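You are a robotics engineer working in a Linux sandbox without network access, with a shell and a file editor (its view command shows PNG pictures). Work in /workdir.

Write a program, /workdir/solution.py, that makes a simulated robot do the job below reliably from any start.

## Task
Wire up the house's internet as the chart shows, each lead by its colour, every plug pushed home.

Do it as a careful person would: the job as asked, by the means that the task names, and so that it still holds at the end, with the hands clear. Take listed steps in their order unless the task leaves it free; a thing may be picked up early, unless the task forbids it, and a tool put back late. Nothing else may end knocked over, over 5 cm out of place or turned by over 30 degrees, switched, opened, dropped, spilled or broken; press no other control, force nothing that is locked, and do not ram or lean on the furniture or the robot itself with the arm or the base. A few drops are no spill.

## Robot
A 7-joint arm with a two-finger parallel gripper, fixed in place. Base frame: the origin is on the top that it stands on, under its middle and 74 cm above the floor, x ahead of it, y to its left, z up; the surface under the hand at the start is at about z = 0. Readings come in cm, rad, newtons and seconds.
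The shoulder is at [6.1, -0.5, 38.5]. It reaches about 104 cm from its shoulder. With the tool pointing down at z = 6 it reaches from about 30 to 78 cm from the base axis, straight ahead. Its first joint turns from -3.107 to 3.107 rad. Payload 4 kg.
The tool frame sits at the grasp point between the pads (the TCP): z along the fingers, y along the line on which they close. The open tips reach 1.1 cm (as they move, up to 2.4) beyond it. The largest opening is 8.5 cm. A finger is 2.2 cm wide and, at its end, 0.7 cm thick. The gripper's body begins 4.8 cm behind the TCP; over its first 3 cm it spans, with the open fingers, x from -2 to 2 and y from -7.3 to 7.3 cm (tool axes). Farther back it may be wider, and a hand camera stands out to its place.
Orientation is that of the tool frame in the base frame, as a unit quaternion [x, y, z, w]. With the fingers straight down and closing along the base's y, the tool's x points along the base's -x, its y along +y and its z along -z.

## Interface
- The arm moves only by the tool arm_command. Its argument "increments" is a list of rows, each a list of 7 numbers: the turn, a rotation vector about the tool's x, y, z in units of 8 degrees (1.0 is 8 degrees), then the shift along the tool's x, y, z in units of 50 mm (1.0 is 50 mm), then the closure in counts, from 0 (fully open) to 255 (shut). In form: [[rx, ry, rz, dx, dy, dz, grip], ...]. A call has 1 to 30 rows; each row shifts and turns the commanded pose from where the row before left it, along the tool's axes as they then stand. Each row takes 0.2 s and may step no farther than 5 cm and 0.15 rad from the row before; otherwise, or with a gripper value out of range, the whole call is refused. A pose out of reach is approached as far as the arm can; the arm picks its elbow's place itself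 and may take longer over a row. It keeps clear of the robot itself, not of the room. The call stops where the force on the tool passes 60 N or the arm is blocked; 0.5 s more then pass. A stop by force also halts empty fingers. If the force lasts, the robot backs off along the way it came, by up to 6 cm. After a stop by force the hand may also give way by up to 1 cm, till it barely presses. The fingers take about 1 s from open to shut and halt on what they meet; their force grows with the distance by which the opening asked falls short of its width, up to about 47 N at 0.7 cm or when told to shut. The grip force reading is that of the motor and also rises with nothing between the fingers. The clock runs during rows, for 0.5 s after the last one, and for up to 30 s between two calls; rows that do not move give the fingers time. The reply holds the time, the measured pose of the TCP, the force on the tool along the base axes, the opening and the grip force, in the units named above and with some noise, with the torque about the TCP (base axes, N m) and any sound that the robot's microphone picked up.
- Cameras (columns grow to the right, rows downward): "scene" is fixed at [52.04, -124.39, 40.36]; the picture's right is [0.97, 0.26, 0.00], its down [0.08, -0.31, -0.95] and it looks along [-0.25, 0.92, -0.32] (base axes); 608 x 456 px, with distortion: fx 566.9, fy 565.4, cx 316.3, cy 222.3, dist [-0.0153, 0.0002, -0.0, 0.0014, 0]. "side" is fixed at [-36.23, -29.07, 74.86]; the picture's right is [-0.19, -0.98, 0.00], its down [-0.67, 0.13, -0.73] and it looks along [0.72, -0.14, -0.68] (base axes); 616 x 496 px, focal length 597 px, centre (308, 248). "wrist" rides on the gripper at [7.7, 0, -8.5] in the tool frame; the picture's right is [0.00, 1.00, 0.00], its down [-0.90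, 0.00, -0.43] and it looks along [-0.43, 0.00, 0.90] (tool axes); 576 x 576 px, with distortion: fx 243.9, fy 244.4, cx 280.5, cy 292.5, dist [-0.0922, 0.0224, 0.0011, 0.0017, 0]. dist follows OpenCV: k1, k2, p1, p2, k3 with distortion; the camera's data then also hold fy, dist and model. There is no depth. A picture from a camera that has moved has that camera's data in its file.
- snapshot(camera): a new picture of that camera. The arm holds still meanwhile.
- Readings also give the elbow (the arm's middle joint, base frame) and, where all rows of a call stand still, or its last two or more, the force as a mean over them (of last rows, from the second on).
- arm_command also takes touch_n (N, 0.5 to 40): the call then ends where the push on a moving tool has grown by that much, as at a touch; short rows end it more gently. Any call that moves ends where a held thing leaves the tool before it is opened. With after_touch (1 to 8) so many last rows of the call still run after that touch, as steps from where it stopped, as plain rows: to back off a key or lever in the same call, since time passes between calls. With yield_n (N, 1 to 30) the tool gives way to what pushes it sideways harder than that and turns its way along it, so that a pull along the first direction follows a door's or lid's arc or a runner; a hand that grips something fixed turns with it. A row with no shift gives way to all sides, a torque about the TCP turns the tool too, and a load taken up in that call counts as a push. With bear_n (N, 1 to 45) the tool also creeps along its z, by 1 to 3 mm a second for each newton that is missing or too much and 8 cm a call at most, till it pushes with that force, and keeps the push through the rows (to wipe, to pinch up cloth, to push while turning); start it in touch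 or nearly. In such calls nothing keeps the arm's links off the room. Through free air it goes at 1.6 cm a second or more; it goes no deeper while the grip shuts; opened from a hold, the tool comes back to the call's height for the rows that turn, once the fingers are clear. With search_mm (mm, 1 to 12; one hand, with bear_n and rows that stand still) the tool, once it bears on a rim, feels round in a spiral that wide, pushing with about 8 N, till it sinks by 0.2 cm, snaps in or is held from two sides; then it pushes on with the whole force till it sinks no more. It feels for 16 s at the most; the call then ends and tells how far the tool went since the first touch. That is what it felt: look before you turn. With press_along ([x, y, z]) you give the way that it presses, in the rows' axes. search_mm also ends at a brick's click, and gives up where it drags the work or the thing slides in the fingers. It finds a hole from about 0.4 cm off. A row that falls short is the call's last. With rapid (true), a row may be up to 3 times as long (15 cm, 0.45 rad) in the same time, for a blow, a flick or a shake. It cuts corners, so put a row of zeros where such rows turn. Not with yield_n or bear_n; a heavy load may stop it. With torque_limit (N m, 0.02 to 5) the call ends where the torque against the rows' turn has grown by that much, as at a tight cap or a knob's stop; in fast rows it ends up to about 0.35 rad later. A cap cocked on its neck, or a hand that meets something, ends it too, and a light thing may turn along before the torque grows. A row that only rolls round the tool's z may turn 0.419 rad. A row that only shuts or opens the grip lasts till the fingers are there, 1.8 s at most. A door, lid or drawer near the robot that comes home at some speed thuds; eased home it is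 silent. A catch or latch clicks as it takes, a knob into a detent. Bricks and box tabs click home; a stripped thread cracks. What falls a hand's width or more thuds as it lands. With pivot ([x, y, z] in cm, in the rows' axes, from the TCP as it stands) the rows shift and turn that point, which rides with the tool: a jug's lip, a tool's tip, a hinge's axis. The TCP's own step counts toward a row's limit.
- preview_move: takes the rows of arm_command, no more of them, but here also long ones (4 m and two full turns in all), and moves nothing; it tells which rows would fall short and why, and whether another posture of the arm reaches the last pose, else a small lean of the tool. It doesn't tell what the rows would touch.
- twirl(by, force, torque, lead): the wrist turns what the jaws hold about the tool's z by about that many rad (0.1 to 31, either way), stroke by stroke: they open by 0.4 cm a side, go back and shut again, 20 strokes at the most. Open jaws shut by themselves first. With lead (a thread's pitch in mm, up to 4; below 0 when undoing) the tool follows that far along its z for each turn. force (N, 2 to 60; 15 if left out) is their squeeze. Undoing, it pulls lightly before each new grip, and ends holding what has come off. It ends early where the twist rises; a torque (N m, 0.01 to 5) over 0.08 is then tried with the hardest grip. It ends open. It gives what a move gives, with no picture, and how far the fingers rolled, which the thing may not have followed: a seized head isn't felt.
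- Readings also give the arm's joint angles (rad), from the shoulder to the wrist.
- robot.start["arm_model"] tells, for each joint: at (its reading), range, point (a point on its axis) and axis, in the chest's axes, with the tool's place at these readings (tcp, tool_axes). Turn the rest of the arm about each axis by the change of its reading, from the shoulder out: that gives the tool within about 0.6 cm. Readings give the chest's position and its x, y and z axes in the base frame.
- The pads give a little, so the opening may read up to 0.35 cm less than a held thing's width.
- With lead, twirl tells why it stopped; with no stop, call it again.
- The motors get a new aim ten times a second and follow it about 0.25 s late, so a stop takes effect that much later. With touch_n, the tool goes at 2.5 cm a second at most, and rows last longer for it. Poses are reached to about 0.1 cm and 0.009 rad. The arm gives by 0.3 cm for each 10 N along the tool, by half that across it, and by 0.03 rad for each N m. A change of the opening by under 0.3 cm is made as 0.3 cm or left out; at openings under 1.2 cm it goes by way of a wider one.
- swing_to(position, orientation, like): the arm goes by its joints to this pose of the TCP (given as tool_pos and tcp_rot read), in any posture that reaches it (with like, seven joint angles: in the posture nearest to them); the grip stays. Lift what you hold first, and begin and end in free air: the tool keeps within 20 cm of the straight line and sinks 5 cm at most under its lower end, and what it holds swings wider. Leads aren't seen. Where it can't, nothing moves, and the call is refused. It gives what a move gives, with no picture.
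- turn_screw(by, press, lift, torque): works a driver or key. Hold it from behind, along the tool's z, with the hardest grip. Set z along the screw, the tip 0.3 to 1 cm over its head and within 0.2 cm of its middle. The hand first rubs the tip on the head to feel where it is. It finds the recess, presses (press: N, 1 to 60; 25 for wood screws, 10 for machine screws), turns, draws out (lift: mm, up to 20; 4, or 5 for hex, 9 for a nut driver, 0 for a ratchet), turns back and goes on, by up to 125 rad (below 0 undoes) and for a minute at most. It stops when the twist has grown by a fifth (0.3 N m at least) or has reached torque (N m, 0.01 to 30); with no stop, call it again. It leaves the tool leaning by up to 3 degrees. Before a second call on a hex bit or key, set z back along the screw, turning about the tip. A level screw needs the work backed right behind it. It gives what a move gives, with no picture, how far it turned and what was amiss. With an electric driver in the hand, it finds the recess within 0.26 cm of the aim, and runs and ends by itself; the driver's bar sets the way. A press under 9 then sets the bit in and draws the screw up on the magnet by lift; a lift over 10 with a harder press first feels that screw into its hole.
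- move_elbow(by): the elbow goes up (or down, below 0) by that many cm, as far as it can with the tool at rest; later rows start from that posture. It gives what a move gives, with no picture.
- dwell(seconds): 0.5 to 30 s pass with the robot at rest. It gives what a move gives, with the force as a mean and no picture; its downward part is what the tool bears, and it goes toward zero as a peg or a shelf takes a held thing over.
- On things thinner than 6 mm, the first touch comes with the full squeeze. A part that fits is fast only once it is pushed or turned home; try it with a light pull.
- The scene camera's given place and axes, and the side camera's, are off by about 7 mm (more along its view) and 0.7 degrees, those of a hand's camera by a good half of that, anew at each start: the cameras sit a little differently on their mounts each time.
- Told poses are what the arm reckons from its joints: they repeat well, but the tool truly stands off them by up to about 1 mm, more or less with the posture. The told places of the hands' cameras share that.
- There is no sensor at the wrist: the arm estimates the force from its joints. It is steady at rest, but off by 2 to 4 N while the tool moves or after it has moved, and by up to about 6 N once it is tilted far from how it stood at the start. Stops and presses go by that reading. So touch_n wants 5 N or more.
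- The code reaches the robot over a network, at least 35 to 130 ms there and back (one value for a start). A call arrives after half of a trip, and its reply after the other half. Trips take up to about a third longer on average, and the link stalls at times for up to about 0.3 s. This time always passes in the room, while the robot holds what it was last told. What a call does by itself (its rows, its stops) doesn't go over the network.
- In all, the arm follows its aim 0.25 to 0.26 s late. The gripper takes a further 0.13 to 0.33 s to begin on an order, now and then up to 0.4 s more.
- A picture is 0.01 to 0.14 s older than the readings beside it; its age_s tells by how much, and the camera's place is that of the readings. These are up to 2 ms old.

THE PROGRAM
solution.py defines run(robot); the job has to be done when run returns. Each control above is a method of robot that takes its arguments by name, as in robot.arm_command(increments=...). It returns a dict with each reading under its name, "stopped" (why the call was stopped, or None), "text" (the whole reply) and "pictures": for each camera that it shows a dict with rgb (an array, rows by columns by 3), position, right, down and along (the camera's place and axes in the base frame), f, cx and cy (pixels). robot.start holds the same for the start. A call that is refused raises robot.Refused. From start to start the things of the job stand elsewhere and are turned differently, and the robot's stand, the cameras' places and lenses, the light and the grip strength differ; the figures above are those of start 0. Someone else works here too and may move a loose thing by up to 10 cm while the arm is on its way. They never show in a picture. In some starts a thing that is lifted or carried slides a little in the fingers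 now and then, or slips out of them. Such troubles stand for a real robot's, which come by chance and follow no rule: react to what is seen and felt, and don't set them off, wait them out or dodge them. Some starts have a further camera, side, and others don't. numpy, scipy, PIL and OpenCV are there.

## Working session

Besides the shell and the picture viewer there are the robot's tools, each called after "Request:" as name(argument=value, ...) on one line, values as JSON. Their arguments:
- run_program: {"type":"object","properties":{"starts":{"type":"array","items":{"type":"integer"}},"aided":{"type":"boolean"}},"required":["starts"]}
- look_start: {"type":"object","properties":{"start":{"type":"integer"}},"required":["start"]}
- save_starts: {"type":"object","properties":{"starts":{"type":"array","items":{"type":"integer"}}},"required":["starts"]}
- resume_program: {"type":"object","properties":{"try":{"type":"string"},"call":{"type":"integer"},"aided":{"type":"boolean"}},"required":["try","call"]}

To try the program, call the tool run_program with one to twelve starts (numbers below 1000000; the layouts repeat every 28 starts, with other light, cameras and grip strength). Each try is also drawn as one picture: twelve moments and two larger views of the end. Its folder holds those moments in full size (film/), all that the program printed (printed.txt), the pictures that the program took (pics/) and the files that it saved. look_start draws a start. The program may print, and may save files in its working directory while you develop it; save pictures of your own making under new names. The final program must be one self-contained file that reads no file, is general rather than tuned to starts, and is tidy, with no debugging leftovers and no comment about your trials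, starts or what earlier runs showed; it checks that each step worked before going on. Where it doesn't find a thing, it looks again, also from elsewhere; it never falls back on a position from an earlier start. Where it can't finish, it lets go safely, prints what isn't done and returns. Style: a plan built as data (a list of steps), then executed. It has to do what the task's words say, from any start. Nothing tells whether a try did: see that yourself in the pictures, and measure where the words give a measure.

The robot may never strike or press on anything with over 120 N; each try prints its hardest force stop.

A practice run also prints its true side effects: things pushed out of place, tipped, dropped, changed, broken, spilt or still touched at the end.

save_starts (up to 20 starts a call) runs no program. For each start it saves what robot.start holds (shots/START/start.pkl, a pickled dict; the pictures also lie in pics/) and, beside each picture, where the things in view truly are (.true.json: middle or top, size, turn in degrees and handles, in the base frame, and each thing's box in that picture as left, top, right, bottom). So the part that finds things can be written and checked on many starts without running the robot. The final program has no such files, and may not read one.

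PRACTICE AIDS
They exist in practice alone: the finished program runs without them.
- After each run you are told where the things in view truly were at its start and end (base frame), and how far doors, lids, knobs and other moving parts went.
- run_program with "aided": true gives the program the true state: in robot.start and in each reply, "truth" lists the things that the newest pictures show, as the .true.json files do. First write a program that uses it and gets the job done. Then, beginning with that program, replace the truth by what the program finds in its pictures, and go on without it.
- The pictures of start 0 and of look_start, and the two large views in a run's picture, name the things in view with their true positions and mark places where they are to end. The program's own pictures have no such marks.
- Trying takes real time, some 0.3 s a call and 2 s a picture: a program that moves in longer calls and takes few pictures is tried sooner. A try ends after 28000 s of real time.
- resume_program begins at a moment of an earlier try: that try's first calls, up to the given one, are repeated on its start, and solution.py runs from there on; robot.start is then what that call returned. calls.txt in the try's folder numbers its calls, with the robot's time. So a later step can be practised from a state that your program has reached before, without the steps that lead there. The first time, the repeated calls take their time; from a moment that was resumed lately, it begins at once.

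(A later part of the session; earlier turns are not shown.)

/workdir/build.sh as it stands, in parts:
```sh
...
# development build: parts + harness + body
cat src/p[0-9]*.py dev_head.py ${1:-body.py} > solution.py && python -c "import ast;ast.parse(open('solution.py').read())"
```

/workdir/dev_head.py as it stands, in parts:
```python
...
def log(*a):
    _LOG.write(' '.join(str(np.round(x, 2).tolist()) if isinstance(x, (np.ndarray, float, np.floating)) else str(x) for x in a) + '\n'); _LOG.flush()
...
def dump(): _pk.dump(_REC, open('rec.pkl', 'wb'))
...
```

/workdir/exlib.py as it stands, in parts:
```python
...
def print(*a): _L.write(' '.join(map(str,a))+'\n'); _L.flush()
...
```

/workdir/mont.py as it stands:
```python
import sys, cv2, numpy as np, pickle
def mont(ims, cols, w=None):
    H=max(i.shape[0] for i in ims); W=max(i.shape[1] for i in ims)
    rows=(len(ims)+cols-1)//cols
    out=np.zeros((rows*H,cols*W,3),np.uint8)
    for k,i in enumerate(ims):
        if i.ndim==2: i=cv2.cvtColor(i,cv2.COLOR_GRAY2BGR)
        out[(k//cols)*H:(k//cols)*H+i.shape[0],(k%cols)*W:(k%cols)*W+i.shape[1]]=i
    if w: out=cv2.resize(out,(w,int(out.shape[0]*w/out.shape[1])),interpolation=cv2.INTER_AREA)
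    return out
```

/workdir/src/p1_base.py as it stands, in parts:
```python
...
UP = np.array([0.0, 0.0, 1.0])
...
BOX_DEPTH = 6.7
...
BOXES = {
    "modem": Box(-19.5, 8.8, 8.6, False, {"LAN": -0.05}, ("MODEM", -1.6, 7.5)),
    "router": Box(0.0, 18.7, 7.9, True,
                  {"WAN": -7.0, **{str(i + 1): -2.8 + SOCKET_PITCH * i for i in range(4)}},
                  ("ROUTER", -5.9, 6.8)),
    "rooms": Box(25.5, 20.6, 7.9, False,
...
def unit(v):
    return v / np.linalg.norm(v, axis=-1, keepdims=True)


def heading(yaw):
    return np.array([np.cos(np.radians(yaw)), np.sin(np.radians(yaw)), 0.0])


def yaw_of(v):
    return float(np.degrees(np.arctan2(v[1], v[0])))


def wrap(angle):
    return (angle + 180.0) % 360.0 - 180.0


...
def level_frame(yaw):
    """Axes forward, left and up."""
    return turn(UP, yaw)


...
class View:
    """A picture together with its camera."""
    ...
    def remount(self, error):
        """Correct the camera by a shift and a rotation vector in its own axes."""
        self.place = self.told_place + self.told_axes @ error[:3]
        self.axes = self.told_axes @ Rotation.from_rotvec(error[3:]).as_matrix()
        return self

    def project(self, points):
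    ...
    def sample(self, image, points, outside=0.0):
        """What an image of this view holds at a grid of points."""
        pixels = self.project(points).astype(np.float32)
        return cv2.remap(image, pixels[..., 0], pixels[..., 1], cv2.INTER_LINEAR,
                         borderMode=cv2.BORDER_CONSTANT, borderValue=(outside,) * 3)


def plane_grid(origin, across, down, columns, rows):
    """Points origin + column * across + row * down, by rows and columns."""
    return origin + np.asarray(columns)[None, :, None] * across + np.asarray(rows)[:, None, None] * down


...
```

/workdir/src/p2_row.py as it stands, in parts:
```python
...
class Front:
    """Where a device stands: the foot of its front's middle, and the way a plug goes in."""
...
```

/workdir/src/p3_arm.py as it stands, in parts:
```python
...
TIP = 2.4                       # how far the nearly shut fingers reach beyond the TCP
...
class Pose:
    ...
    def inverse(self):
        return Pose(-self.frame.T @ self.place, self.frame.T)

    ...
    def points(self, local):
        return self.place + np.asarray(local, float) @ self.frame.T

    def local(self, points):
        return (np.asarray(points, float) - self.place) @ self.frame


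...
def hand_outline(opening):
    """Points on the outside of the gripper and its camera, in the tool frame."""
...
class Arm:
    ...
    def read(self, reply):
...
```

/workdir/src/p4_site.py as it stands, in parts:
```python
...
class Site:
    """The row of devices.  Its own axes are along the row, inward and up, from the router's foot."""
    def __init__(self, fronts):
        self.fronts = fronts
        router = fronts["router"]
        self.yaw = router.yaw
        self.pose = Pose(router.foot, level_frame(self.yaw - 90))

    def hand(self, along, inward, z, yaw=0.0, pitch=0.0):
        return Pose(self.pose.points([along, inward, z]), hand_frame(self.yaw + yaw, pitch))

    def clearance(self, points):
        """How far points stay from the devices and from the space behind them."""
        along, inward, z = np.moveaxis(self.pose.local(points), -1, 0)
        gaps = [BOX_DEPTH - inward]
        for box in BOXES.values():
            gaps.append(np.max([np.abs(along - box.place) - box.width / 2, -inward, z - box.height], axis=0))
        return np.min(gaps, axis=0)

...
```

```bash
cd /workdir; for d in runs/011*; do echo $d; grep -v skip $d/log.txt | tail -n +3 | cut -c1-130; done
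```

```text
runs/011_start11
adjust 9 {'modem': np.int64(3), 'router': np.int64(28), 'rooms': np.int64(20)} [0.53, 0.39, 0.15] [0.06, -0.17, -0.1]
t 30.2 snaps 10 [-0.6, 0.98, -0.18, 1.49, -0.56, 0.75, -1.17]
modem [-19.45, -0.03, 0.0] 89.95
router [0.0, 0.0, 0.0] 89.93
rooms [25.48, -0.01, 0.0] 90.01
t 66.4
runs/011_start12
adjust 9 {'modem': np.int64(3), 'router': np.int64(30), 'rooms': np.int64(21)} [-0.2, -0.05, -0.26] [-0.15, -0.48, 0.13]
t 30.8 snaps 10 [-0.64, 0.97, -0.23, 1.53, -0.54, 0.71, -1.18]
modem [-19.44, -0.0, 0.0] 89.97
router [0.0, 0.0, 0.0] 89.97
rooms [25.51, -0.01, 0.0] 89.93
t 63.5
runs/011_start23
adjust 9 {'modem': np.int64(3), 'router': np.int64(29), 'rooms': np.int64(22)} [-0.07, -0.48, -0.3] [-0.48, 0.05, -0.2]
t 31.0 snaps 10 [-1.32, 1.06, -0.22, 1.28, -0.45, 0.81, -1.35]
modem [-19.45, -0.0, 0.0] 44.95
router [0.0, 0.0, 0.0] 44.95
rooms [25.49, -0.0, 0.0] 44.89
    [29 arm_command t=45] stopped in row 22: the arm was blocked (forearm on something outside); the commanded pose  ['the forearm
trouble the arm was stopped on its way: stopped in row 22: the arm was blocked (forearm on something outside); the commanded pose 
t 45.3
runs/011_start27
adjust 7 {'modem': np.int64(3), 'router': np.int64(25), 'rooms': np.int64(11)} [0.01, -0.16, -1.04] [0.1, -0.4, -0.24]
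t 24.6 snaps 8 [-1.2, 1.18, 0.13, 0.94, -0.73, 1.12, -1.28]
modem [-19.42, -0.03, 0.0] 45.1
router [0.0, 0.0, 0.0] 45.1
rooms [25.5, -0.03, 0.0] 45.05
t 54.5
runs/011_start31
adjust 7 {'modem': np.int64(3), 'router': np.int64(25), 'rooms': np.int64(12)} [0.21, 0.11, -0.03] [0.26, 0.41, -0.35]
t 27.8 snaps 9 [-1.12, 1.27, 0.11, 0.73, -0.69, 1.15, -1.45]
modem [-19.43, -0.03, 0.0] 45.03
router [0.0, 0.0, 0.0] 45.09
rooms [25.49, -0.07, 0.0] 45.13
t 62.2
runs/011_start6
adjust 9 {'modem': np.int64(3), 'router': np.int64(26), 'rooms': np.int64(20)} [-0.17, -0.1, 0.07] [-0.23, 0.44, 0.22]
t 28.9 snaps 10 [-1.34, 1.07, -0.25, 1.26, -0.42, 0.82, -1.36]
modem [-19.46, -0.02, 0.0] 45.1
router [0.0, 0.0, 0.0] 45.11
rooms [25.49, -0.04, 0.0] 44.96
t 59.8
```

```bash
cd /workdir; cat > ds.py <<'E'
import pickle,glob,os,sys,json,time
from mont import mont
exec(''.join(open(f).read() for f in sorted(glob.glob('src/p[0-9]*.py'))))
class Run:
    def __init__(s,d):
        s.d=d=sorted(glob.glob('runs/'+d))[-1] if not d.startswith('runs') else d
        s.rec=pickle.load(open(d+'/rec.pkl','rb')); s.notes=s.rec['notes']; s.snaps=s.rec['snaps']
        s.files=[f for f in sorted(glob.glob(d+'/pics/*.png'),key=lambda f:int(os.path.basename(f).split('_')[0])) if not os.path.basename(f).startswith('000')]
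        st=[n for n in s.notes if n['kind']=='site']
        s.mount=np.zeros(6)
        if st:
            s.mount=st[0]['mount']; s.site=Site({k:Front(BOXES[k],*v) for k,v in st[0]['fronts'].items()})
    def view(s,i):
        p=dict(s.snaps[i]['pic']); p['rgb']=cv2.imread(s.files[i])[:,:,::-1].copy(); return View(p).remount(s.mount)
    def of(s,kind): return [n for n in s.notes if n['kind']==kind]
def crop(v,c,r=45,z=2,img=None):
    x,y=np.round(v.project(c)).astype(int); im=v.rgb[:,:,::-1] if img is None else img
    im=cv2.copyMakeBorder(np.ascontiguousarray(im),300,300,300,300,0)
    return cv2.resize(im[y+300-r:y+300+r,x+300-r:x+300+r],None,fx=z,fy=z,interpolation=cv2.INTER_CUBIC)
def label(im,t): cv2.putText(im,str(t),(3,14),0,.5,(255,0,255),1); return im
E
cat > t_c.py <<'E'
from ds import *
ims=[]
for d in sorted(glob.glob('runs/01[01]_*')):
    r=Run(d); row=[]
    for n in r.of('close'):
        if n['name'][:4] in('yell','grey','gree'): row.append(label(crop(r.view(n['snap']-1),n['centre'],42,2),d[-2:]))
    if row: ims+=row[:9]+[np.zeros_like(row[0])]*(9-len(row[:9]))
cv2.imwrite('tmp/a.png',mont(ims,9))
E
python t_c.py
```

```text
(no output)
```

View /workdir/tmp/a.png

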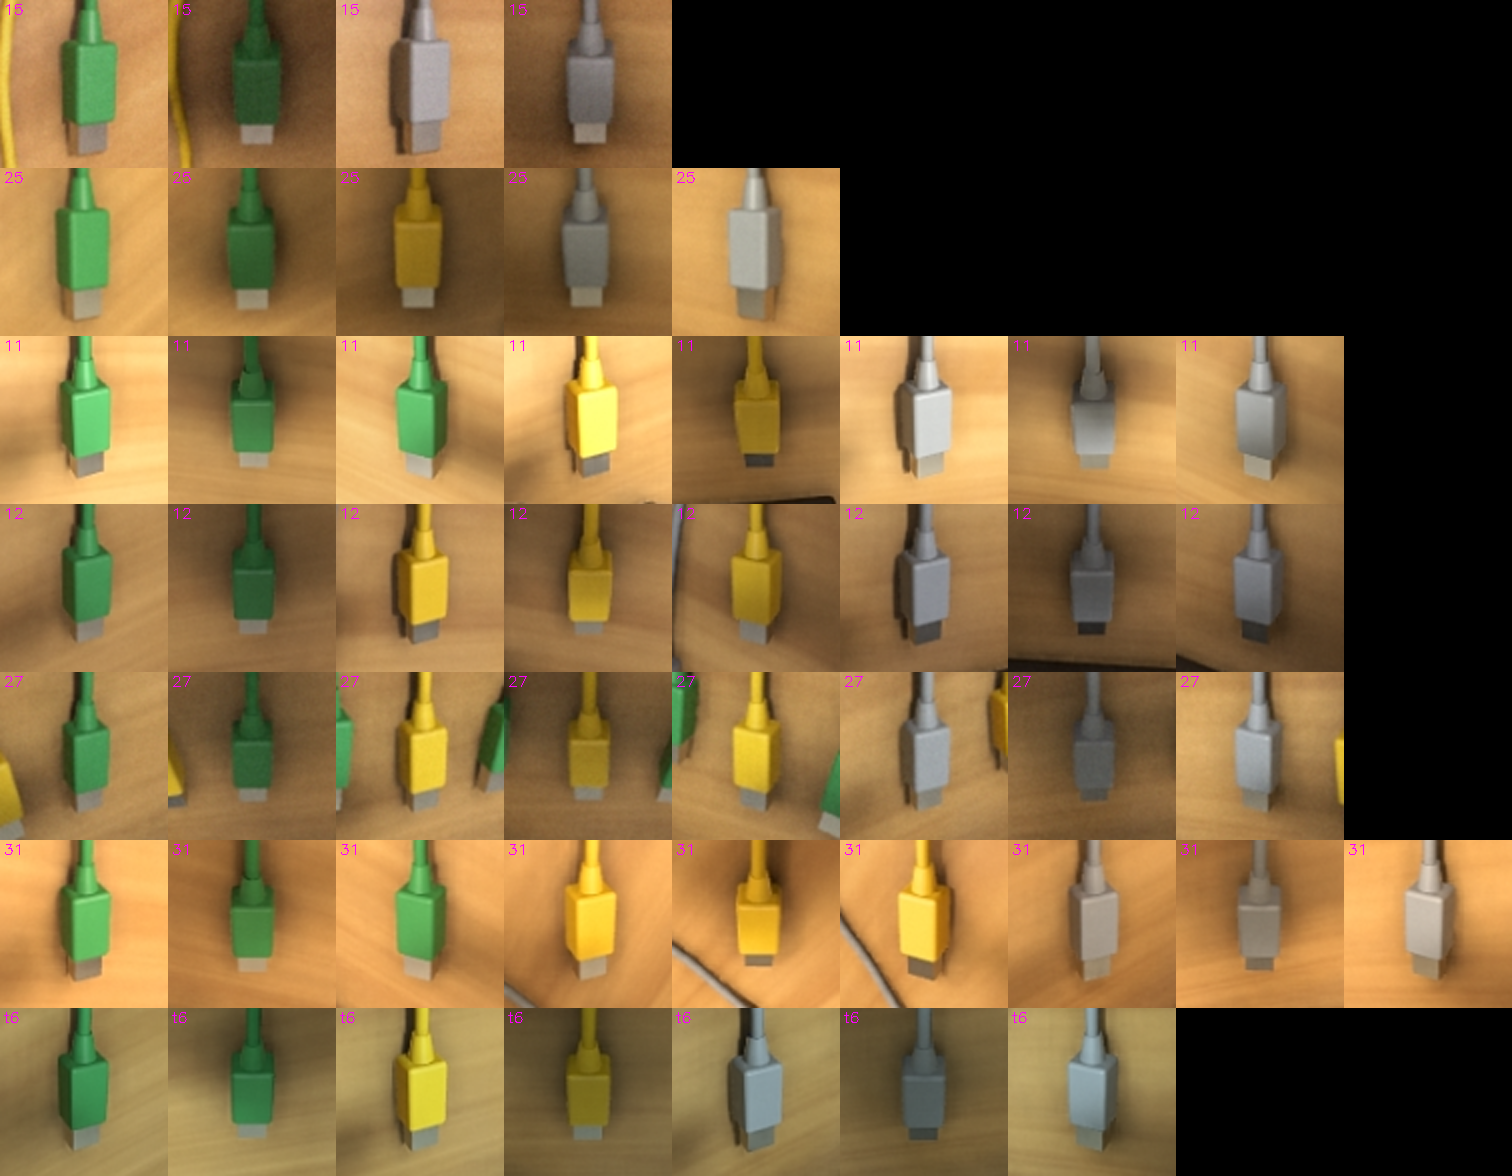

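```bash
cd /workdir; cat > t_d.py <<'E'
from ds import *
W=np.full((800,1000,3),255,np.uint8)
cols={'yellow':(0,200,220),'green':(0,160,0),'red':(0,0,255),'blue':(255,0,0),'grey':(120,120,120)}
def px(a,b): return (int(400+a*330),int(640-b*330))
st={}
rng=np.random.default_rng(0)
for d in sorted(glob.glob('runs/01[01]_*')):
    r=Run(d)
    for n in r.of('close')+r.of('over'):
        v=r.view(n['snap']-1); im=cv2.GaussianBlur(v.rgb.astype(np.float32),(0,0),.8)+6
        L=np.log(im); ch=np.dstack([L[...,0]-L[...,1],L[...,2]-L[...,1]])
        g=r.site.pose.points(plane_grid(0,np.array([1,0,0]),np.array([0,1,0]),np.arange(-30,45,.5),np.arange(-26,-2,.5)))
        p=v.project(g).reshape(-1,2); p=p[(p[:,0]>0)&(p[:,0]<575)&(p[:,1]>0)&(p[:,1]<335)].astype(int)
        w=ch[p[:,1],p[:,0]]; m=np.median(w,0)
        if n['kind']=='over': st.setdefault('wood '+d[-2:],[]).append(m)
        for q in (w-m)[rng.integers(0,len(w),60)]: cv2.circle(W,px(*q),1,(60,110,170),-1)
        for t in r.snaps[n['snap']-1]['truth']:
            if 'plug' in t['name']:
                for dz in (.7,):
                    q=v.project(np.array(t['centre'])+[0,0,dz]).astype(int)
                    if 5<q[0]<570 and 5<q[1]<335:
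                        c=ch[q[1],q[0]]-m; k=t['name'].split()[0]; st.setdefault(k,[]).append(c); cv2.circle(W,px(*c),2,cols[k],-1)
for k,v in st.items(): print(k,np.round(np.median(v,0),2),np.round(np.std(v,0),2))
cv2.imwrite('tmp/a.png',W[100:800,0:900])
E
python t_d.py
```

```text
green [-0.9  -0.07] [0.09 0.04]
yellow [-0.09 -0.74] [0.07 0.26]
blue [-0.72  0.97] [0.11 0.09]
grey [-0.27  0.48] [0.02 0.02]
red [0.79 0.25] [0.1  0.05]
wood 15 [ 0.29 -0.45] [0.   0.01]
wood 25 [ 0.28 -0.56] [0.01 0.01]
wood 11 [ 0.21 -0.44] [0.01 0.01]
wood 12 [ 0.26 -0.43] [0.   0.01]
wood 23 [ 0.28 -0.55] [0.   0.01]
wood 27 [ 0.24 -0.46] [0.01 0.01]
wood 31 [ 0.3  -0.56] [0.02 0.01]
wood t6 [ 0.14 -0.44] [0.   0.01]
```

View /workdir/tmp/a.png

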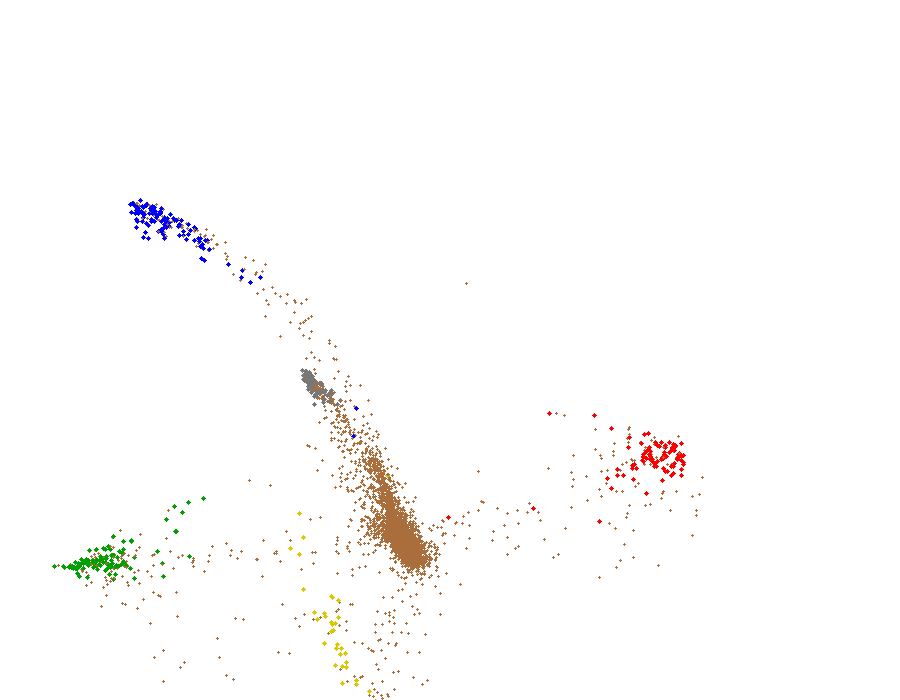

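```bash
cd /workdir; cat > src/p5_leads.py <<'E'
# ------------------------------------------------------------------ seeing the leads

# A plug's own axes are forward, left and up, from the middle of its length.
NOSE_END, BODY_FRONT, BODY_REAR, BOOT_END = 2.55, 1.15, -1.45, -2.55
PLUG_WIDTH, PLUG_HEIGHT = 1.6, 1.4
BOOT_WIDTH, CABLE_WIDTH = 0.93, 0.45

# Tints as log(red / green) and log(blue / green) beside the table's wood: pure, then in glare.
TINTS = {"wood": ((0.03, -0.07), (-0.11, 0.19)),
         "grey": ((-0.28, 0.50), (-0.25, 0.42)),
         "blue": ((-0.80, 1.05), (-0.45, 0.72)),
         "green": ((-1.00, -0.08), (-0.55, 0.12)),
         "red": ((0.90, 0.25), (0.45, 0.35)),
         "yellow": ((-0.05, -1.20), (-0.22, -0.38))}
COLOURS = [name for name in TINTS if name != "wood"]


def block(rear, front, width, height):
    return np.array([(x, y * width / 2, z * height / 2)
                     for x in (rear, front) for y in (-1, 1) for z in (-1, 1)])


def ring(x, width):
    angles = np.radians(np.arange(0, 360, 30))
    return np.c_[np.full(12, x), width / 2 * np.cos(angles), width / 2 * np.sin(angles)]


BODY_SHAPE = block(BODY_REAR, BODY_FRONT, PLUG_WIDTH - 0.06, PLUG_HEIGHT - 0.06)
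NOSE_SHAPE = block(BODY_FRONT, NOSE_END, 1.17, 0.8)
BOOT_SHAPE = np.r_[ring(BODY_REAR, BOOT_WIDTH + 0.05), ring(BOOT_END, 0.66)]
STUB_SHAPE = np.r_[ring(BOOT_END, CABLE_WIDTH), ring(BOOT_END - 1.0, CABLE_WIDTH)]


def tint_of(view):
    red, green, blue = cv2.split(np.log(cv2.GaussianBlur(view.rgb.astype(np.float32), (0, 0), 0.6) + 6))
    return np.dstack([red - green, blue - green]), np.exp(np.maximum(red, green))


def hull_mask(view, points):
    mask = np.zeros(view.rgb.shape[:2], np.uint8)
    ahead = points[(points - view.place) @ view.axes[:, 2] > 1.0]
    if len(ahead) > 2:
        cv2.fillConvexPoly(mask, cv2.convexHull(view.project(ahead).round().astype(np.int32)), 1)
    return mask > 0


def finger_shapes(opening):
    """Convex pieces of the two fingers, in the tool frame."""
    outline = hand_outline(opening)
    pieces = []
    for side in (-1, 1):
        own = outline[(outline[:, 1] * side > 0) & (np.abs(outline[:, 0]) < 2)]
        pad = np.array([(x, side * opening / 2, z) for x in (-1.1, 1.1) for z in (TIP, -2.0)])
        pieces.append(np.r_[own, pad])
    return pieces


class Sight:
    """A hand's picture sorted by colour."""

    def __init__(self, view, hand, opening, site):
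        self.view = view
        tint, light = tint_of(view)
        if site.wood is None:
            table = site.pose.points(plane_grid(0, heading(0), heading(90), range(-25, 40), range(-25, -2)))
            site.wood = np.nanmedian(view.sample(np.dstack([tint, light]), table, np.nan), axis=(0, 1))
        misses = []
        for pure, washed in np.array(list(TINTS.values()), np.float32):
            offset, span = tint - site.wood[:2] - pure, washed - pure
            share = np.clip(offset @ span / (span @ span), 0, 1)
            misses.append(np.linalg.norm(offset - share[..., None] * span, axis=2))
        nearest = np.argmin(misses, axis=0)
        masks = {name: nearest == i for i, name in enumerate(TINTS)}
        fingers = np.any([hull_mask(view, hand.points(piece)) for piece in finger_shapes(opening)], axis=0)
        devices = np.any([hull_mask(view, shape) for shape in site.device_shapes()], axis=0)
        rim = ndimage.binary_dilation(masks["blue"], iterations=2)
        masks["grey"] &= ~rim & ~devices & (light > 0.17 * site.wood[2])
        masks["yellow"] &= ~(devices & (tint[..., 1] - site.wood[1] > -0.4))

        def soft(mask):
            return cv2.GaussianBlur(mask.astype(np.float32), (0, 0), 0.7)

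        self.colour = {name: soft(masks[name] & ~fingers) for name in COLOURS}
        self.fingers, self.devices = soft(fingers), soft(devices)

    def hidden(self, colour):
        """Where something else may lie over a lead of this colour, or look like it."""
        others = sum(self.colour[name] for name in COLOURS if name not in (colour, "grey"))
        return np.clip(others + self.fingers + (self.devices if colour == "grey" else 0), 0, 1)

    def at(self, image, points, outside=0.0):
        points = np.asarray(points)
        flat = points.reshape(-1, 3)
        padded = np.resize(flat, (-(-len(flat) // 256), 256, 3))
        return self.view.sample(image, padded, outside).ravel()[:len(flat)].reshape(points.shape[:-1])


def plug_pattern(yaw, cell):
    """Weights on a patch of the table: positive where a plug with its cable shows, negative round it."""
    steps = np.arange(-round(5 / cell), round(5 / cell) + 1) * cell
    x, y, _ = np.moveaxis(plane_grid(0, heading(0), heading(90), steps, steps) @ level_frame(yaw), -1, 0)

    def share(rear, front, inner, outer):
        area = (x > rear) & (x < front) & (np.abs(y) >= inner) & (np.abs(y) < outer)
        return area / area.sum()

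    pattern = (0.55 * share(BODY_REAR + 0.1, BODY_FRONT - 0.1, 0.3, 0.75)
               + 0.15 * share(BOOT_END, BODY_FRONT, 0, 0.3) + 0.3 * share(-4.4, BOOT_END, 0, 0.25)
               - 0.5 * share(-1.5, 2.5, 1.3, 2.0) - 0.4 * share(-3.6, -2.0, 0.7, 1.3)
               - 0.3 * share(2.9, 4.0, 0, 0.8))
    return pattern.astype(np.float32)


def spot_plugs(sights, site, colour, seated):
    """Loose plugs of one colour on the table, the likeliest first: (score, pose)."""
    cell = 0.2
    along, inward = np.arange(-50, 75, cell), np.arange(-42, 9, cell)
    grid = site.pose.points(plane_grid(0.85 * UP, heading(0), heading(90), along, inward))
    shown, weight = 0.0, 1e-3
    for sight in sights:
        hidden = np.maximum(sight.hidden(colour), sight.devices)
        for plug in seated:
            hidden = np.maximum(hidden, hull_mask(sight.view, plug.points(block(-3.0, NOSE_END, 2.2, 2.0))))
        trust = (1 - sight.view.sample(hidden, grid, 1.0)) / np.linalg.norm(grid - sight.view.place, axis=2) ** 3
        shown = shown + 3e4 * trust * sight.view.sample(sight.colour[colour], grid)
        weight = weight + 3e4 * trust
    shown = (shown / weight).astype(np.float32)
    yaws = np.arange(0, 360, 10)
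    scores = np.array([cv2.filter2D(shown, -1, plug_pattern(yaw, cell)) for yaw in yaws])
    best, found = scores.max(axis=0), []
    best[site.clearance(grid) < 0.5] = 0
    while len(found) < 4 and best.max() > 0.3:
        row, column = np.unravel_index(best.argmax(), best.shape)
        frame = site.pose.frame @ level_frame(yaws[scores[:, row, column].argmax()])
        plug = Pose(np.r_[grid[row, column, :2], PLUG_HEIGHT / 2], frame)
        found.append((float(best[row, column]), plug))
        x, y, _ = np.moveaxis(plug.local(grid), -1, 0)
        best[(np.abs(x) < 3.5) & (np.abs(y) < 1.5)] = 0
    return found


def depth_inside(view, shape, pixels):
    """How many pixels deep these pixels lie in the outline of a convex shape."""
    corners = view.project(shape)
    corners = corners[cv2.convexHull(corners.astype(np.float32), returnPoints=False)[:, 0]]
    edges = np.roll(corners, -1, axis=0) - corners
    normals = np.c_[-edges[:, 1], edges[:, 0]] / (np.linalg.norm(edges, axis=1, keepdims=True) + 1e-9)
    return (pixels @ normals.T - (corners * normals).sum(axis=1)).min(axis=1)


def fit_plug(sights, colour, guess, slack):
    """The plug's pose whose outline fits the pictures, and the share of its body that shows there.

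    slack tells how far it may be from the guess along and about its own axes.
    """
    slack = np.asarray(slack, float)

    def pose_of(x):
        return guess @ Pose(x[:3], Rotation.from_rotvec(np.radians(x[3:6])).as_matrix())

    def patches_round(plug, margin):
        patches = []
        for sight in sights:
            around = plug.points(block(BOOT_END - 0.9, NOSE_END + margin, 1.6 + 2 * margin, 1.4 + margin))
            rows, columns = np.nonzero(hull_mask(sight.view, around))
            own = sight.colour[colour][rows, columns]
            metal = np.maximum(own, sight.colour["grey"][rows, columns])
            patches.append((sight.view, np.c_[columns, rows], own, metal, 1 - sight.hidden(colour)[rows, columns],
                            1 - sight.devices[rows, columns]))
        return patches

    def layers(view, plug, pixels, swell, blur):
        return [0.5 + 0.5 * np.tanh((depth_inside(view, plug.points(shape), pixels) + swell) / blur)
                for shape in (BODY_SHAPE, BOOT_SHAPE, STUB_SHAPE, NOSE_SHAPE)]

    def errors(x, patches, blur):
        plug, parts = pose_of(x), [2 * x[:6] / slack, [2 * x[6] / 0.4]]
        for view, pixels, own, metal, known, off_devices in patches:
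            body, boot, stub, nose = layers(view, plug, pixels, x[6], blur)
            painted = np.maximum(np.maximum(body, boot), stub)
            nose = nose * (1 - painted)
            parts.append(known * (painted - own) * (1 - nose if colour == "grey" else 1))
            parts.append(0.4 * known * off_devices * (painted + nose - metal))
        return np.concatenate(parts)

    x = np.zeros(7)
    for margin, blur in ((1.2, 3.0), (0.6, 1.0)):
        patches = patches_round(pose_of(x), margin)
        x = least_squares(errors, x, args=(patches, blur), x_scale=[0.1] * 3 + [2.0] * 3 + [0.5],
                          ftol=1e-4, max_nfev=25).x
    plug, shared, either = pose_of(x), 0.0, 1e-6
    for view, pixels, own, _, known, _ in patches:
        body, boot, stub, nose = layers(view, plug, pixels, x[6], 1.0)
        painted = np.maximum(np.maximum(body, boot), stub)
        known = known * (1 - nose * (1 - painted))
        shared += (known * np.minimum(painted, own)).sum()
        either += (known * np.maximum(painted, own)).sum()
    return plug, shared / either


E
python - <<'E'
s=open('/workdir/src/p4_site.py').read()
s=s.replace("""        self.pose = Pose(router.foot, level_frame(self.yaw - 90))
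""","""        self.pose = Pose(router.foot, level_frame(self.yaw - 90))
        self.wood = None

    def device_shapes(self):
        return [self.pose.points([(box.place + side * (box.width / 2 + 0.2), inward, z) for side in (-1, 0, 1)
                                  for inward in (-0.2, BOX_DEPTH) for z in (0, box.height + 0.1)])
                for box in BOXES.values()]
""")
open('/workdir/src/p4_site.py','w').write(s)
E
cat >> ds.py <<'E'
def _sight(r,i):
    s=r.snaps[i]; hand=Pose(np.array(s['tool'][0],float),Rotation.from_quat(s['tool'][1]).as_matrix())
    return Sight(r.view(i),hand,s['width'],r.site)
Run.sight=_sight
PAL={'yellow':(0,220,240),'green':(0,200,0),'red':(0,0,255),'blue':(255,80,0),'grey':(200,200,200)}
def painted(s):
    im=sum(s.colour[c][...,None]*np.array(PAL[c]) for c in COLOURS)+s.fingers[...,None]*np.array([60,0,60])+s.devices[...,None]*np.array([0,40,40])
    return np.clip(im,0,255).astype(np.uint8)
def outline(im,v,plug,col=(255,0,255),z=1,o=(0,0)):
    for sh in (BODY_SHAPE,BOOT_SHAPE,NOSE_SHAPE):
        p=((v.project(plug.points(sh))-o+.5)*z-.5); cv2.polylines(im,[cv2.convexHull((p*16).astype(np.int32))],True,col,1,cv2.LINE_AA,4)
    return im
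def cropfit(v,plug,r=42,z=2,img=None):
    o=np.round(v.project(plug.place))-r
    return outline(crop(v,plug.place,r,z,img),v,plug,z=z,o=o)
def ypr(p): return np.round(Rotation.from_matrix(p.frame).as_euler('ZYX',degrees=True),1)
E
cat > t_e.py <<'E'
from ds import *
ims=[]
for d in sorted(glob.glob('runs/01[01]_*')):
    r=Run(d); S=[r.sight(n['snap']-1) for n in r.of('over')]
    T={(t['name'],tuple(t['centre'])):t for n in r.of('over') for t in r.snaps[n['snap']-1]['truth'] if 'plug' in t['name']}
    ims.append(np.vstack([S[1].view.rgb[60:340,:,::-1],painted(S[1])[60:340]]))
    out=[];t0=time.time()
    for c in COLOURS:
        for sc,p in spot_plugs(S,r.site,c,[]):
            t=min((t for k,t in T.items() if k[0].startswith(c)),key=lambda t:np.linalg.norm(t['centre']-p.place))
            e=np.linalg.norm(t['centre']-p.place); a=wrap(yaw_of(p.frame[:,0])-t['yaw']-90)
            out.append('%s%.2f'%(c[:3],sc)+('' if e<.6 and abs(a)<12 else '(%.1f,%d)'%(e,a)))
    print(d[-2:],' '.join(out),'%.1fs'%(time.time()-t0))
cv2.imwrite('tmp/a.png',mont([ims[i] for i in (0,2,4,5)],2,1150))
E
python t_e.py
```

```text
15 gre0.79 gre0.75 gre0.45(4.9,174) gre0.44(4.7,-172) blu0.86 blu0.85 blu0.46(4.8,-172) blu0.45(4.9,173) gre0.91 gre0.90 gre0.52(5.3,-165) gre0.51(5.0,173) red0.94 red0.93 red0.55(5.3,-171) red0.54(5.2,-171) yel0.95 yel0.93 yel0.57(5.5,-171) yel0.57(5.5,-171) 2.0s
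25 gre0.86 gre0.86 gre0.60(18.1,174) gre0.58(11.1,74) blu0.93 blu0.92 blu0.54(5.2,170) blu0.51(5.0,170) gre0.93 gre0.92 gre0.53(5.1,-166) gre0.53(5.4,173) red0.94 red0.94 red0.56(5.6,-173) red0.56(5.8,-174) yel0.97 yel0.97 yel0.60(5.4,-170) yel0.59(5.2,-170) 2.0s
11 gre0.74 gre0.73 gre0.43(3.3,168) gre0.42(3.3,168) blu0.85 blu0.82 blu0.46(5.1,-169) blu0.44(4.9,171) gre0.89 gre0.88 gre0.54(5.0,-170) gre0.53(5.2,170) red0.92 red0.91 red0.54(5.5,-175) red0.53(5.2,-175) yel0.95 yel0.94 yel0.55(5.7,-171) yel0.54(5.3,-171) 2.0s
12 gre0.83 gre0.82(0.6,3) gre0.59(14.3,-96) gre0.51(17.7,83) blu0.89 blu0.88 blu0.48(5.0,-172) blu0.48(5.0,-172) gre0.95 gre0.93 gre0.54(5.2,-167) gre0.53(5.5,172) red0.93 red0.93 red0.55(5.4,-174) red0.54(5.4,-174) yel0.93 yel0.92 yel0.52(5.1,-175) yel0.51(5.1,-176) 2.0s
23 gre0.85 gre0.82 gre0.66(14.4,-77) gre0.60(17.5,102) blu0.88 blu0.87 blu0.49(5.2,172) blu0.47(5.6,-175) gre0.90 gre0.89 gre0.55(5.1,168) gre0.52(5.2,168) red0.92 red0.91 red0.52(5.4,-169) red0.50(5.2,-167) yel0.92(0.1,-177) yel0.90(0.4,-179) yel0.54(7.0,-129) yel0.48(18.9,-97) 2.0s
27 gre0.89 gre0.86 gre0.65(15.9,-77) gre0.61(14.0,104) blu0.89 blu0.88 blu0.49(5.2,-170) blu0.47(5.1,179) gre0.93 gre0.93 gre0.55(5.0,-169) gre0.51(5.0,-170) red0.95 red0.92 red0.52(5.4,166) red0.51(14.8,-173) yel0.96 yel0.94 yel0.57(5.5,-169) yel0.54(5.3,-166) 2.1s
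31 gre0.90 gre0.84 gre0.63(16.9,-70) gre0.57(20.5,-130) blu0.83 blu0.81 blu0.45(5.3,173) blu0.44(4.8,-166) gre0.92 gre0.91 gre0.57(5.4,170) gre0.53(5.0,170) red0.92 red0.90 red0.53(5.3,-169) red0.49(5.1,-169) yel0.78 yel0.51(18.2,123) yel0.49(14.6,-36) yel0.49(6.7,-16) 2.2s
t6 gre0.89 gre0.83 gre0.65(17.5,-77) gre0.58(11.9,91) blu0.87 blu0.86 blu0.49(5.1,-172) blu0.47(5.1,-171) gre0.93 gre0.92 gre0.52(5.2,175) gre0.51(5.2,-164) red0.96 red0.96 red0.56(5.2,-169) red0.54(5.1,-169) yel0.97 yel0.96 yel0.57(5.6,-169) yel0.56(5.8,-169) 2.2s
```

View /workdir/tmp/a.png

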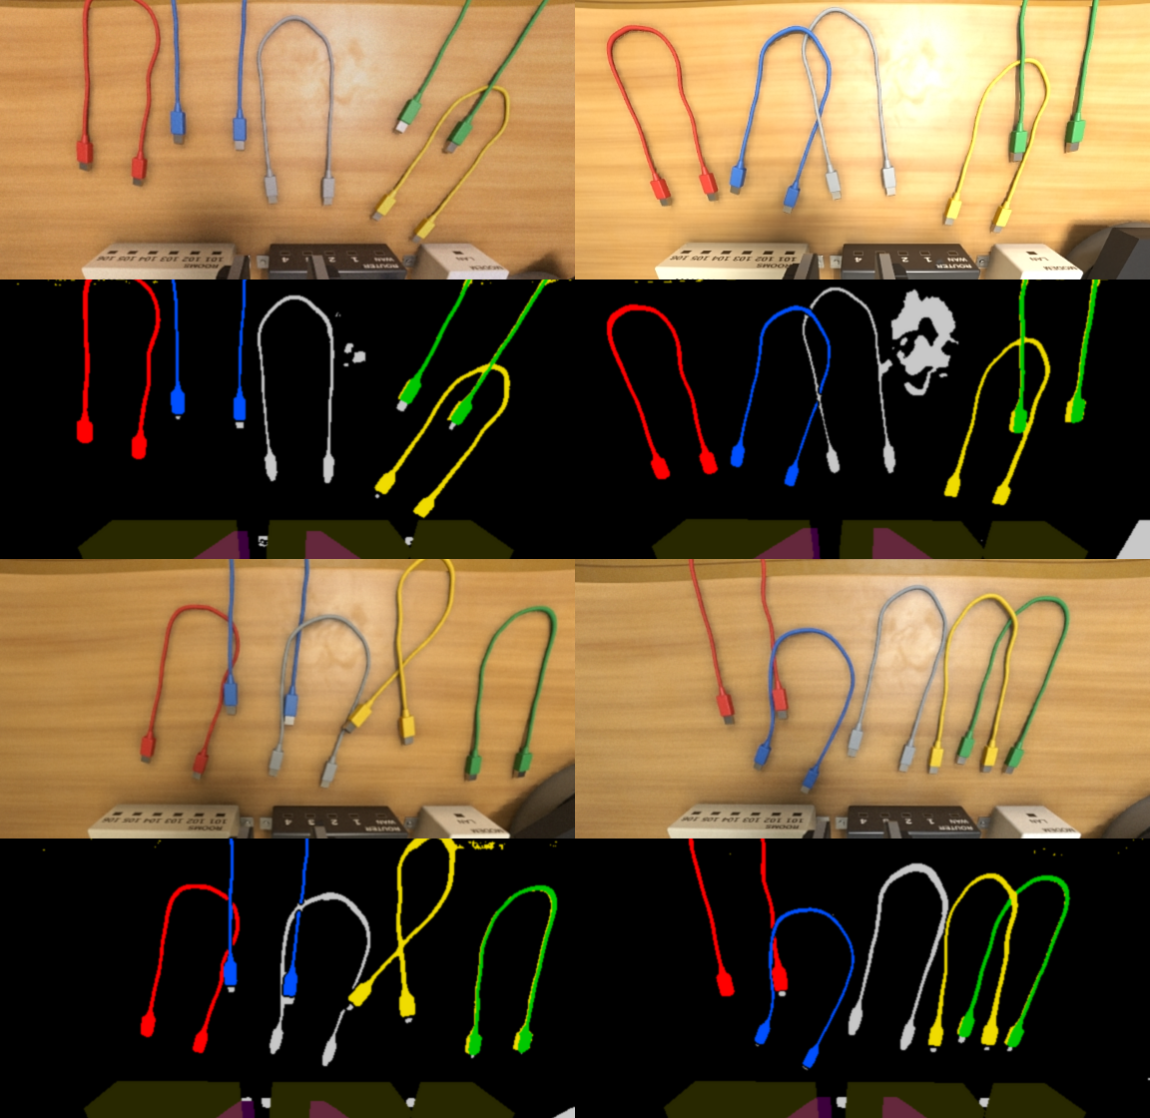

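```bash
cd /workdir; python - <<'E'
s=open('src/p5_leads.py').read()
a=s.index('# Tints as'); b=s.index('COLOURS =')
s=s[:a]+'''# Tints as log(red / green) and log(blue / green) beside the table's wood.  Each is a line
# through its looks in glare, in plain light, in the table's glow and at a blurred edge.
TINTS = {"wood": [(-0.11, 0.19), (0.03, -0.07), (-0.15, -0.02)],
         "grey": [(-0.28, 0.50), (-0.24, 0.41)],
         "blue": [(-0.45, 0.72), (-0.80, 1.05)],
         "green": [(-0.55, 0.12), (-1.00, -0.08), (-0.60, -0.40), (-0.60, -0.05)],
         "red": [(0.45, 0.35), (0.90, 0.25), (0.65, 0.00)],
         "yellow": [(-0.20, -0.38), (-0.05, -1.20), (0.02, -0.65)]}
'''+s[b:]
a=s.index('        misses = []\n'); b=s.index('        masks = {')
s=s[:a]+'''        tint = tint - site.wood[:2]
        nearest = np.argmin([distance_to_line(tint, line) for line in TINTS.values()], axis=0)
'''+s[b:]
s=s.replace('''def hull_mask(''','''def distance_to_line(points, line):
    line, distances = np.array(line, np.float32), []
    for start, span in zip(line, np.diff(line, axis=0)):
        share = np.clip((points - start) @ span / (span @ span), 0, 1)
        distances.append(np.linalg.norm(points - start - share[..., None] * span, axis=-1))
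    return np.min(distances, axis=0)


def hull_mask(''',1)
s=s.replace('''        masks["grey"] &= ~rim & ~devices & (light > 0.17 * site.wood[2])
        masks["yellow"] &= ~(devices & (tint[..., 1] - site.wood[1] > -0.4))
''','''        pale = devices | hull_mask(view, STAND_SHAPE) | (cv2.blur(view.rgb[..., 1], (3, 3)) > 238)
        masks["grey"] &= ~rim & ~pale & (light > 0.17 * site.wood[2])
''').replace("self.fingers, self.devices = soft(fingers), soft(devices)","self.fingers, self.devices, self.pale = soft(fingers), soft(devices), soft(pale)").replace("""(self.devices if colour == "grey" else 0)""","""(self.pale if colour == "grey" else 0)""").replace("1 - sight.devices[rows, columns]","1 - sight.pale[rows, columns]").replace("off_devices","plain")
s=s.replace('''STUB_SHAPE = ''','''STAND_SHAPE = np.array([(x, y, z) for x in (-14, 16) for y in (-13, 25) for z in (0, 10)], float)
STUB_SHAPE = ''')
open('src/p5_leads.py','w').write(s)
E
cat > t_f.py <<'E'
from ds import *
ims=[]
for d in sorted(glob.glob('runs/01[01]_*')):
    r=Run(d); r.sight(r.of('over')[1]['snap']-1); G={}
    for n in r.of('close'): G.setdefault(n['name'],[]).append(n)
    for name,ns in G.items():
        if len(ns)<2: continue
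        S=[r.sight(n['snap']-1) for n in ns]; c=ns[0]['centre']
        t=[t for t in r.snaps[ns[0]['snap']-1]['truth'] if t['name']==name and np.allclose(t['centre'],c,atol=.2)][0]
        tp=Pose(c,level_frame(t['yaw']+90)); g=tp@Pose(np.array([.3,-.3,0]),level_frame(7))
        t0=time.time(); p,q=fit_plug(S,name.split()[0],g,[2,2,1,30,20,30])
        e=tp.inverse()@p
        print(d[-2:],name[:4],len(ns),np.round(e.place,2),ypr(e),'q%.2f'%q,'%.1fs'%(time.time()-t0))
        if d[-2:] in('11','27'):
            for s in S[:2]: ims+= [cropfit(s.view,p,32,3),cropfit(s.view,p,32,3,painted(s))]
cv2.imwrite('tmp/a.png',mont(ims[:24],8))
E
python t_f.py
```

```text
15 gree 2 [0.01 0.15 0.03] [0.8 1.1 5.4] q0.92 0.9s
15 grey 2 [-0.17  0.08  0.28] [ 0.6 -2.6 23.4] q0.83 1.1s
15 red  2 [-0.03  0.01 -0.13] [ 0.7 -1.5  2.9] q0.92 0.9s
25 gree 2 [-0.   -0.03 -0.06] [ 0.6 -0.2  6. ] q0.92 0.7s
25 grey 2 [-0.12 -0.13  0.07] [ -0.7  -0.1 -11.4] q0.90 1.0s
11 gree 3 [-0.07  0.03  0.03] [ 0.4 -1.9  1.5] q0.89 1.3s
11 yell 2 [-0.19  0.03  0.02] [ 0.1 -2.6  6.9] q0.86 0.8s
11 grey 3 [-0.2   0.05  0.28] [-0.2 -3.3  2. ] q0.80 1.4s
11 blue 3 [-0.17  0.1   0.18] [ 0.1 -3.2  4.4] q0.86 1.3s
11 red  2 [-0.21  0.1   0.15] [ 0.6 -1.1 -1. ] q0.90 0.7s
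12 gree 2 [-0.2   0.04  0.11] [ 0.  -2.9  5.1] q0.89 0.9s
12 yell 3 [-0.15  0.05  0.05] [-0.2 -1.7  1. ] q0.90 1.0s
12 grey 3 [-0.31  0.02  0.3 ] [ 0.6 -4.2 13.8] q0.85 1.1s
12 blue 3 [-0.1   0.03  0.09] [ 0.4 -2.3  6.8] q0.88 1.2s
27 gree 2 [-0.02  0.02  0.06] [-0.  -4.1  4.3] q0.89 0.8s
27 yell 3 [-0.19 -0.01  0.08] [-0.4 -2.6  1.1] q0.88 1.0s
27 grey 3 [-0.33  0.    0.3 ] [ 0.3 -5.2 -1.5] q0.81 1.3s
27 blue 2 [-0.08 -0.03  0.13] [-0.2 -3.3 -8. ] q0.87 0.7s
31 gree 3 [-0.1  -0.    0.09] [-0.2 -1.8  0. ] q0.89 1.1s
31 yell 3 [-0.18  0.04 -0.  ] [ 0.   1.1 -3.3] q0.88 1.2s
31 grey 3 [-0.3  -0.01  0.19] [ 0.2 -4.4  1. ] q0.81 1.3s
31 blue 2 [-0.11 -0.07  0.07] [-0.4 -1.7 -6.8] q0.89 0.9s
t6 gree 2 [-0.02 -0.01 -0.02] [-0.9 -4.1  1.9] q0.89 0.7s
t6 yell 2 [-0.27 -0.04  0.13] [-0.3 -2.   5.7] q0.89 0.9s
t6 grey 3 [-0.21  0.01  0.18] [ 0.8 -4.5  8.4] q0.84 1.2s
t6 blue 2 [-0.12 -0.05  0.09] [-0.1 -4.5  9.3] q0.88 0.7s
t6 red  2 [-0.12 -0.02  0.01] [ 0.  -1.4 -3.2] q0.91 0.7s
```

View /workdir/tmp/a.png

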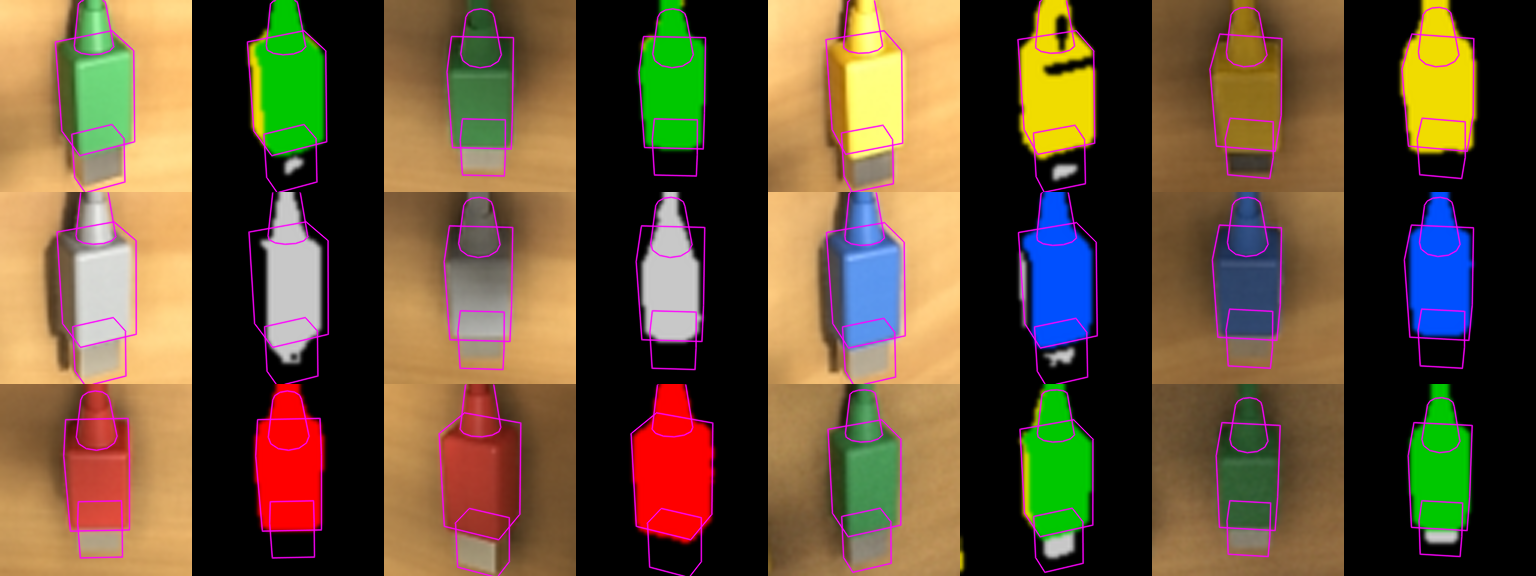

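```bash
cd /workdir; cat >> src/p5_leads.py <<'E'
def top_edges():
    """The edges round the upper face of the body and of the nose, in halves."""
    def halves(*corners):
        return [(start + (end - start) * a, start + (end - start) * b)
                for start, end in zip(np.array(corners), np.array(corners[1:]))
                for a, b in ((0.1, 0.5), (0.5, 0.9))]

    y, z = PLUG_WIDTH / 2 - 0.04, PLUG_HEIGHT / 2 - 0.03
    rear, front = BODY_REAR + 0.04, BODY_FRONT - 0.03
    body = halves((rear, y, z), (front, y, z), (front, -y, z), (rear, -y, z), (rear, y, z))
    nose = halves((1.6, 0.58, 0.4), (NOSE_END, 0.58, 0.4), (NOSE_END, -0.58, 0.4), (1.6, -0.58, 0.4))
    return np.array(body + nose)


def sharpen_plug(sights, guess, slack):
    """Refine a plug's pose on the sharp edges of its upper faces."""
    edges = top_edges()
    steps = np.arange(-5, 5.01, 0.25)
    images = [np.sqrt(sight.view.rgb.astype(np.float32)) for sight in sights]

    def pose_of(x):
        return guess @ Pose(x[:3], Rotation.from_rotvec(np.radians(x[3:6])).as_matrix())

    def edge_marks(sight, image, plug, spread):
        ends = sight.view.project(plug.points(edges))
        normals = unit(ends[:, 1] - ends[:, 0])[:, ::-1] * [1, -1]
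        line = ends[:, :1] + (ends[:, 1:] - ends[:, :1]) * np.linspace(0, 1, 8)[:, None]
        grid = (line[:, :, None] + steps[:, None] * normals[:, None, None]).astype(np.float32)
        grid = grid.reshape(-1, len(steps), 2)
        profiles = cv2.remap(image, grid, None, cv2.INTER_CUBIC).reshape(len(edges), 8, len(steps), 3)
        slope = ndimage.gaussian_filter1d(profiles.mean(axis=1), 2.0, axis=1, order=1)
        strength = np.linalg.norm(slope, axis=2) * 4
        best = np.argmax(strength * np.exp(-0.5 * (steps / spread) ** 2), axis=1)
        for _ in range(4):
            near = np.clip(best[:, None] + [-1, 0, 1], 0, len(steps) - 1)
            best = near[np.arange(len(edges)), np.take_along_axis(strength, near, 1).argmax(axis=1)]
        weights = np.clip(strength[np.arange(len(edges)), best] / 0.8, 0, 1)
        return sight.view, ends.mean(axis=1) + steps[best, None] * normals, normals, weights

    def errors(x, marks):
        middles = pose_of(x).points(edges.mean(axis=1))
        return np.concatenate([0.3 * x / slack, *[
            weights * ((view.project(middles) - pixels) * normals).sum(axis=1)
            for view, pixels, normals, weights in marks]])

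    x = np.zeros(6)
    for spread in (2.5, 1.5, 1.0):
        marks = [edge_marks(sight, image, pose_of(x), spread) for sight, image in zip(sights, images)]
        x = least_squares(errors, x, args=(marks,), loss="cauchy", f_scale=0.5, x_scale=slack).x
    return pose_of(x), errors(x, marks)[6:].reshape(len(sights), -1)


E
cat > t_f.py <<'E'
from ds import *
import ds
ims=[];E=[];RS=[]
cache=pickle.load(open('tmp/fits.pkl','rb')) if os.path.exists('tmp/fits.pkl') else {}
for d in sorted(glob.glob('runs/01[01]_*')):
    r=Run(d); r.sight(r.of('over')[1]['snap']-1); G={}
    for n in r.of('close'): G.setdefault(n['name'],[]).append(n)
    for name,ns in G.items():
        if len(ns)<2: continue
        S=[r.sight(n['snap']-1) for n in ns]; c=ns[0]['centre']
        t=[t for t in r.snaps[ns[0]['snap']-1]['truth'] if t['name']==name and np.allclose(t['centre'],c,atol=.2)][0]
        tp=Pose(c,level_frame(t['yaw']+90)); g=tp@Pose(np.array([.3,-.3,0]),level_frame(7))
        if (d,name) not in cache:
            p,q=fit_plug(S,name.split()[0],g,[2,2,1,30,20,30]); cache[d,name]=(p.place,p.frame)
        p=Pose(*cache[d,name])
        p,res=sharpen_plug(S,p,np.array([.4,.4,.4,12,6,4])); RS+=list(res)
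        e=tp.inverse()@p; E.append(np.r_[e.place,ypr(e)])
        if len(sys.argv)>1: print(d[-2:],name[:4],len(ns),np.round(e.place,2),ypr(e),'%.2f'%np.median(np.abs(res)))
        if d[-2:] in('11','27'):
            for s in S[:3]: ims+= [cropfit(s.view,p,26,4)]
pickle.dump(cache,open('tmp/fits.pkl','wb'))
np.set_printoptions(precision=2,suppress=True,linewidth=150)
print(np.mean(E,0),np.std(E,0),np.abs(E).max(0),sep='\n'); print(np.median(RS,0)); print(np.std(RS,0))
cv2.imwrite('tmp/a.png',mont(ims[:14],7))
E
python t_f.py
```

```text
[-0.12  0.01 -0.03 -0.08 -0.34  0.  ]
[0.07 0.05 0.07 0.53 1.19 1.3 ]
[0.26 0.12 0.2  1.6  4.1  2.7 ]
[-0.06 -0.2  -1.51 -1.55 -0.04 -0.17 -0.04 -0.03 -0.15 -0.04  0.26  0.24 -0.14 -0.2 ]
[0.31 0.27 0.52 0.5  0.3  0.37 0.41 0.4  0.23 0.21 0.44 0.43 0.31 0.28]
```

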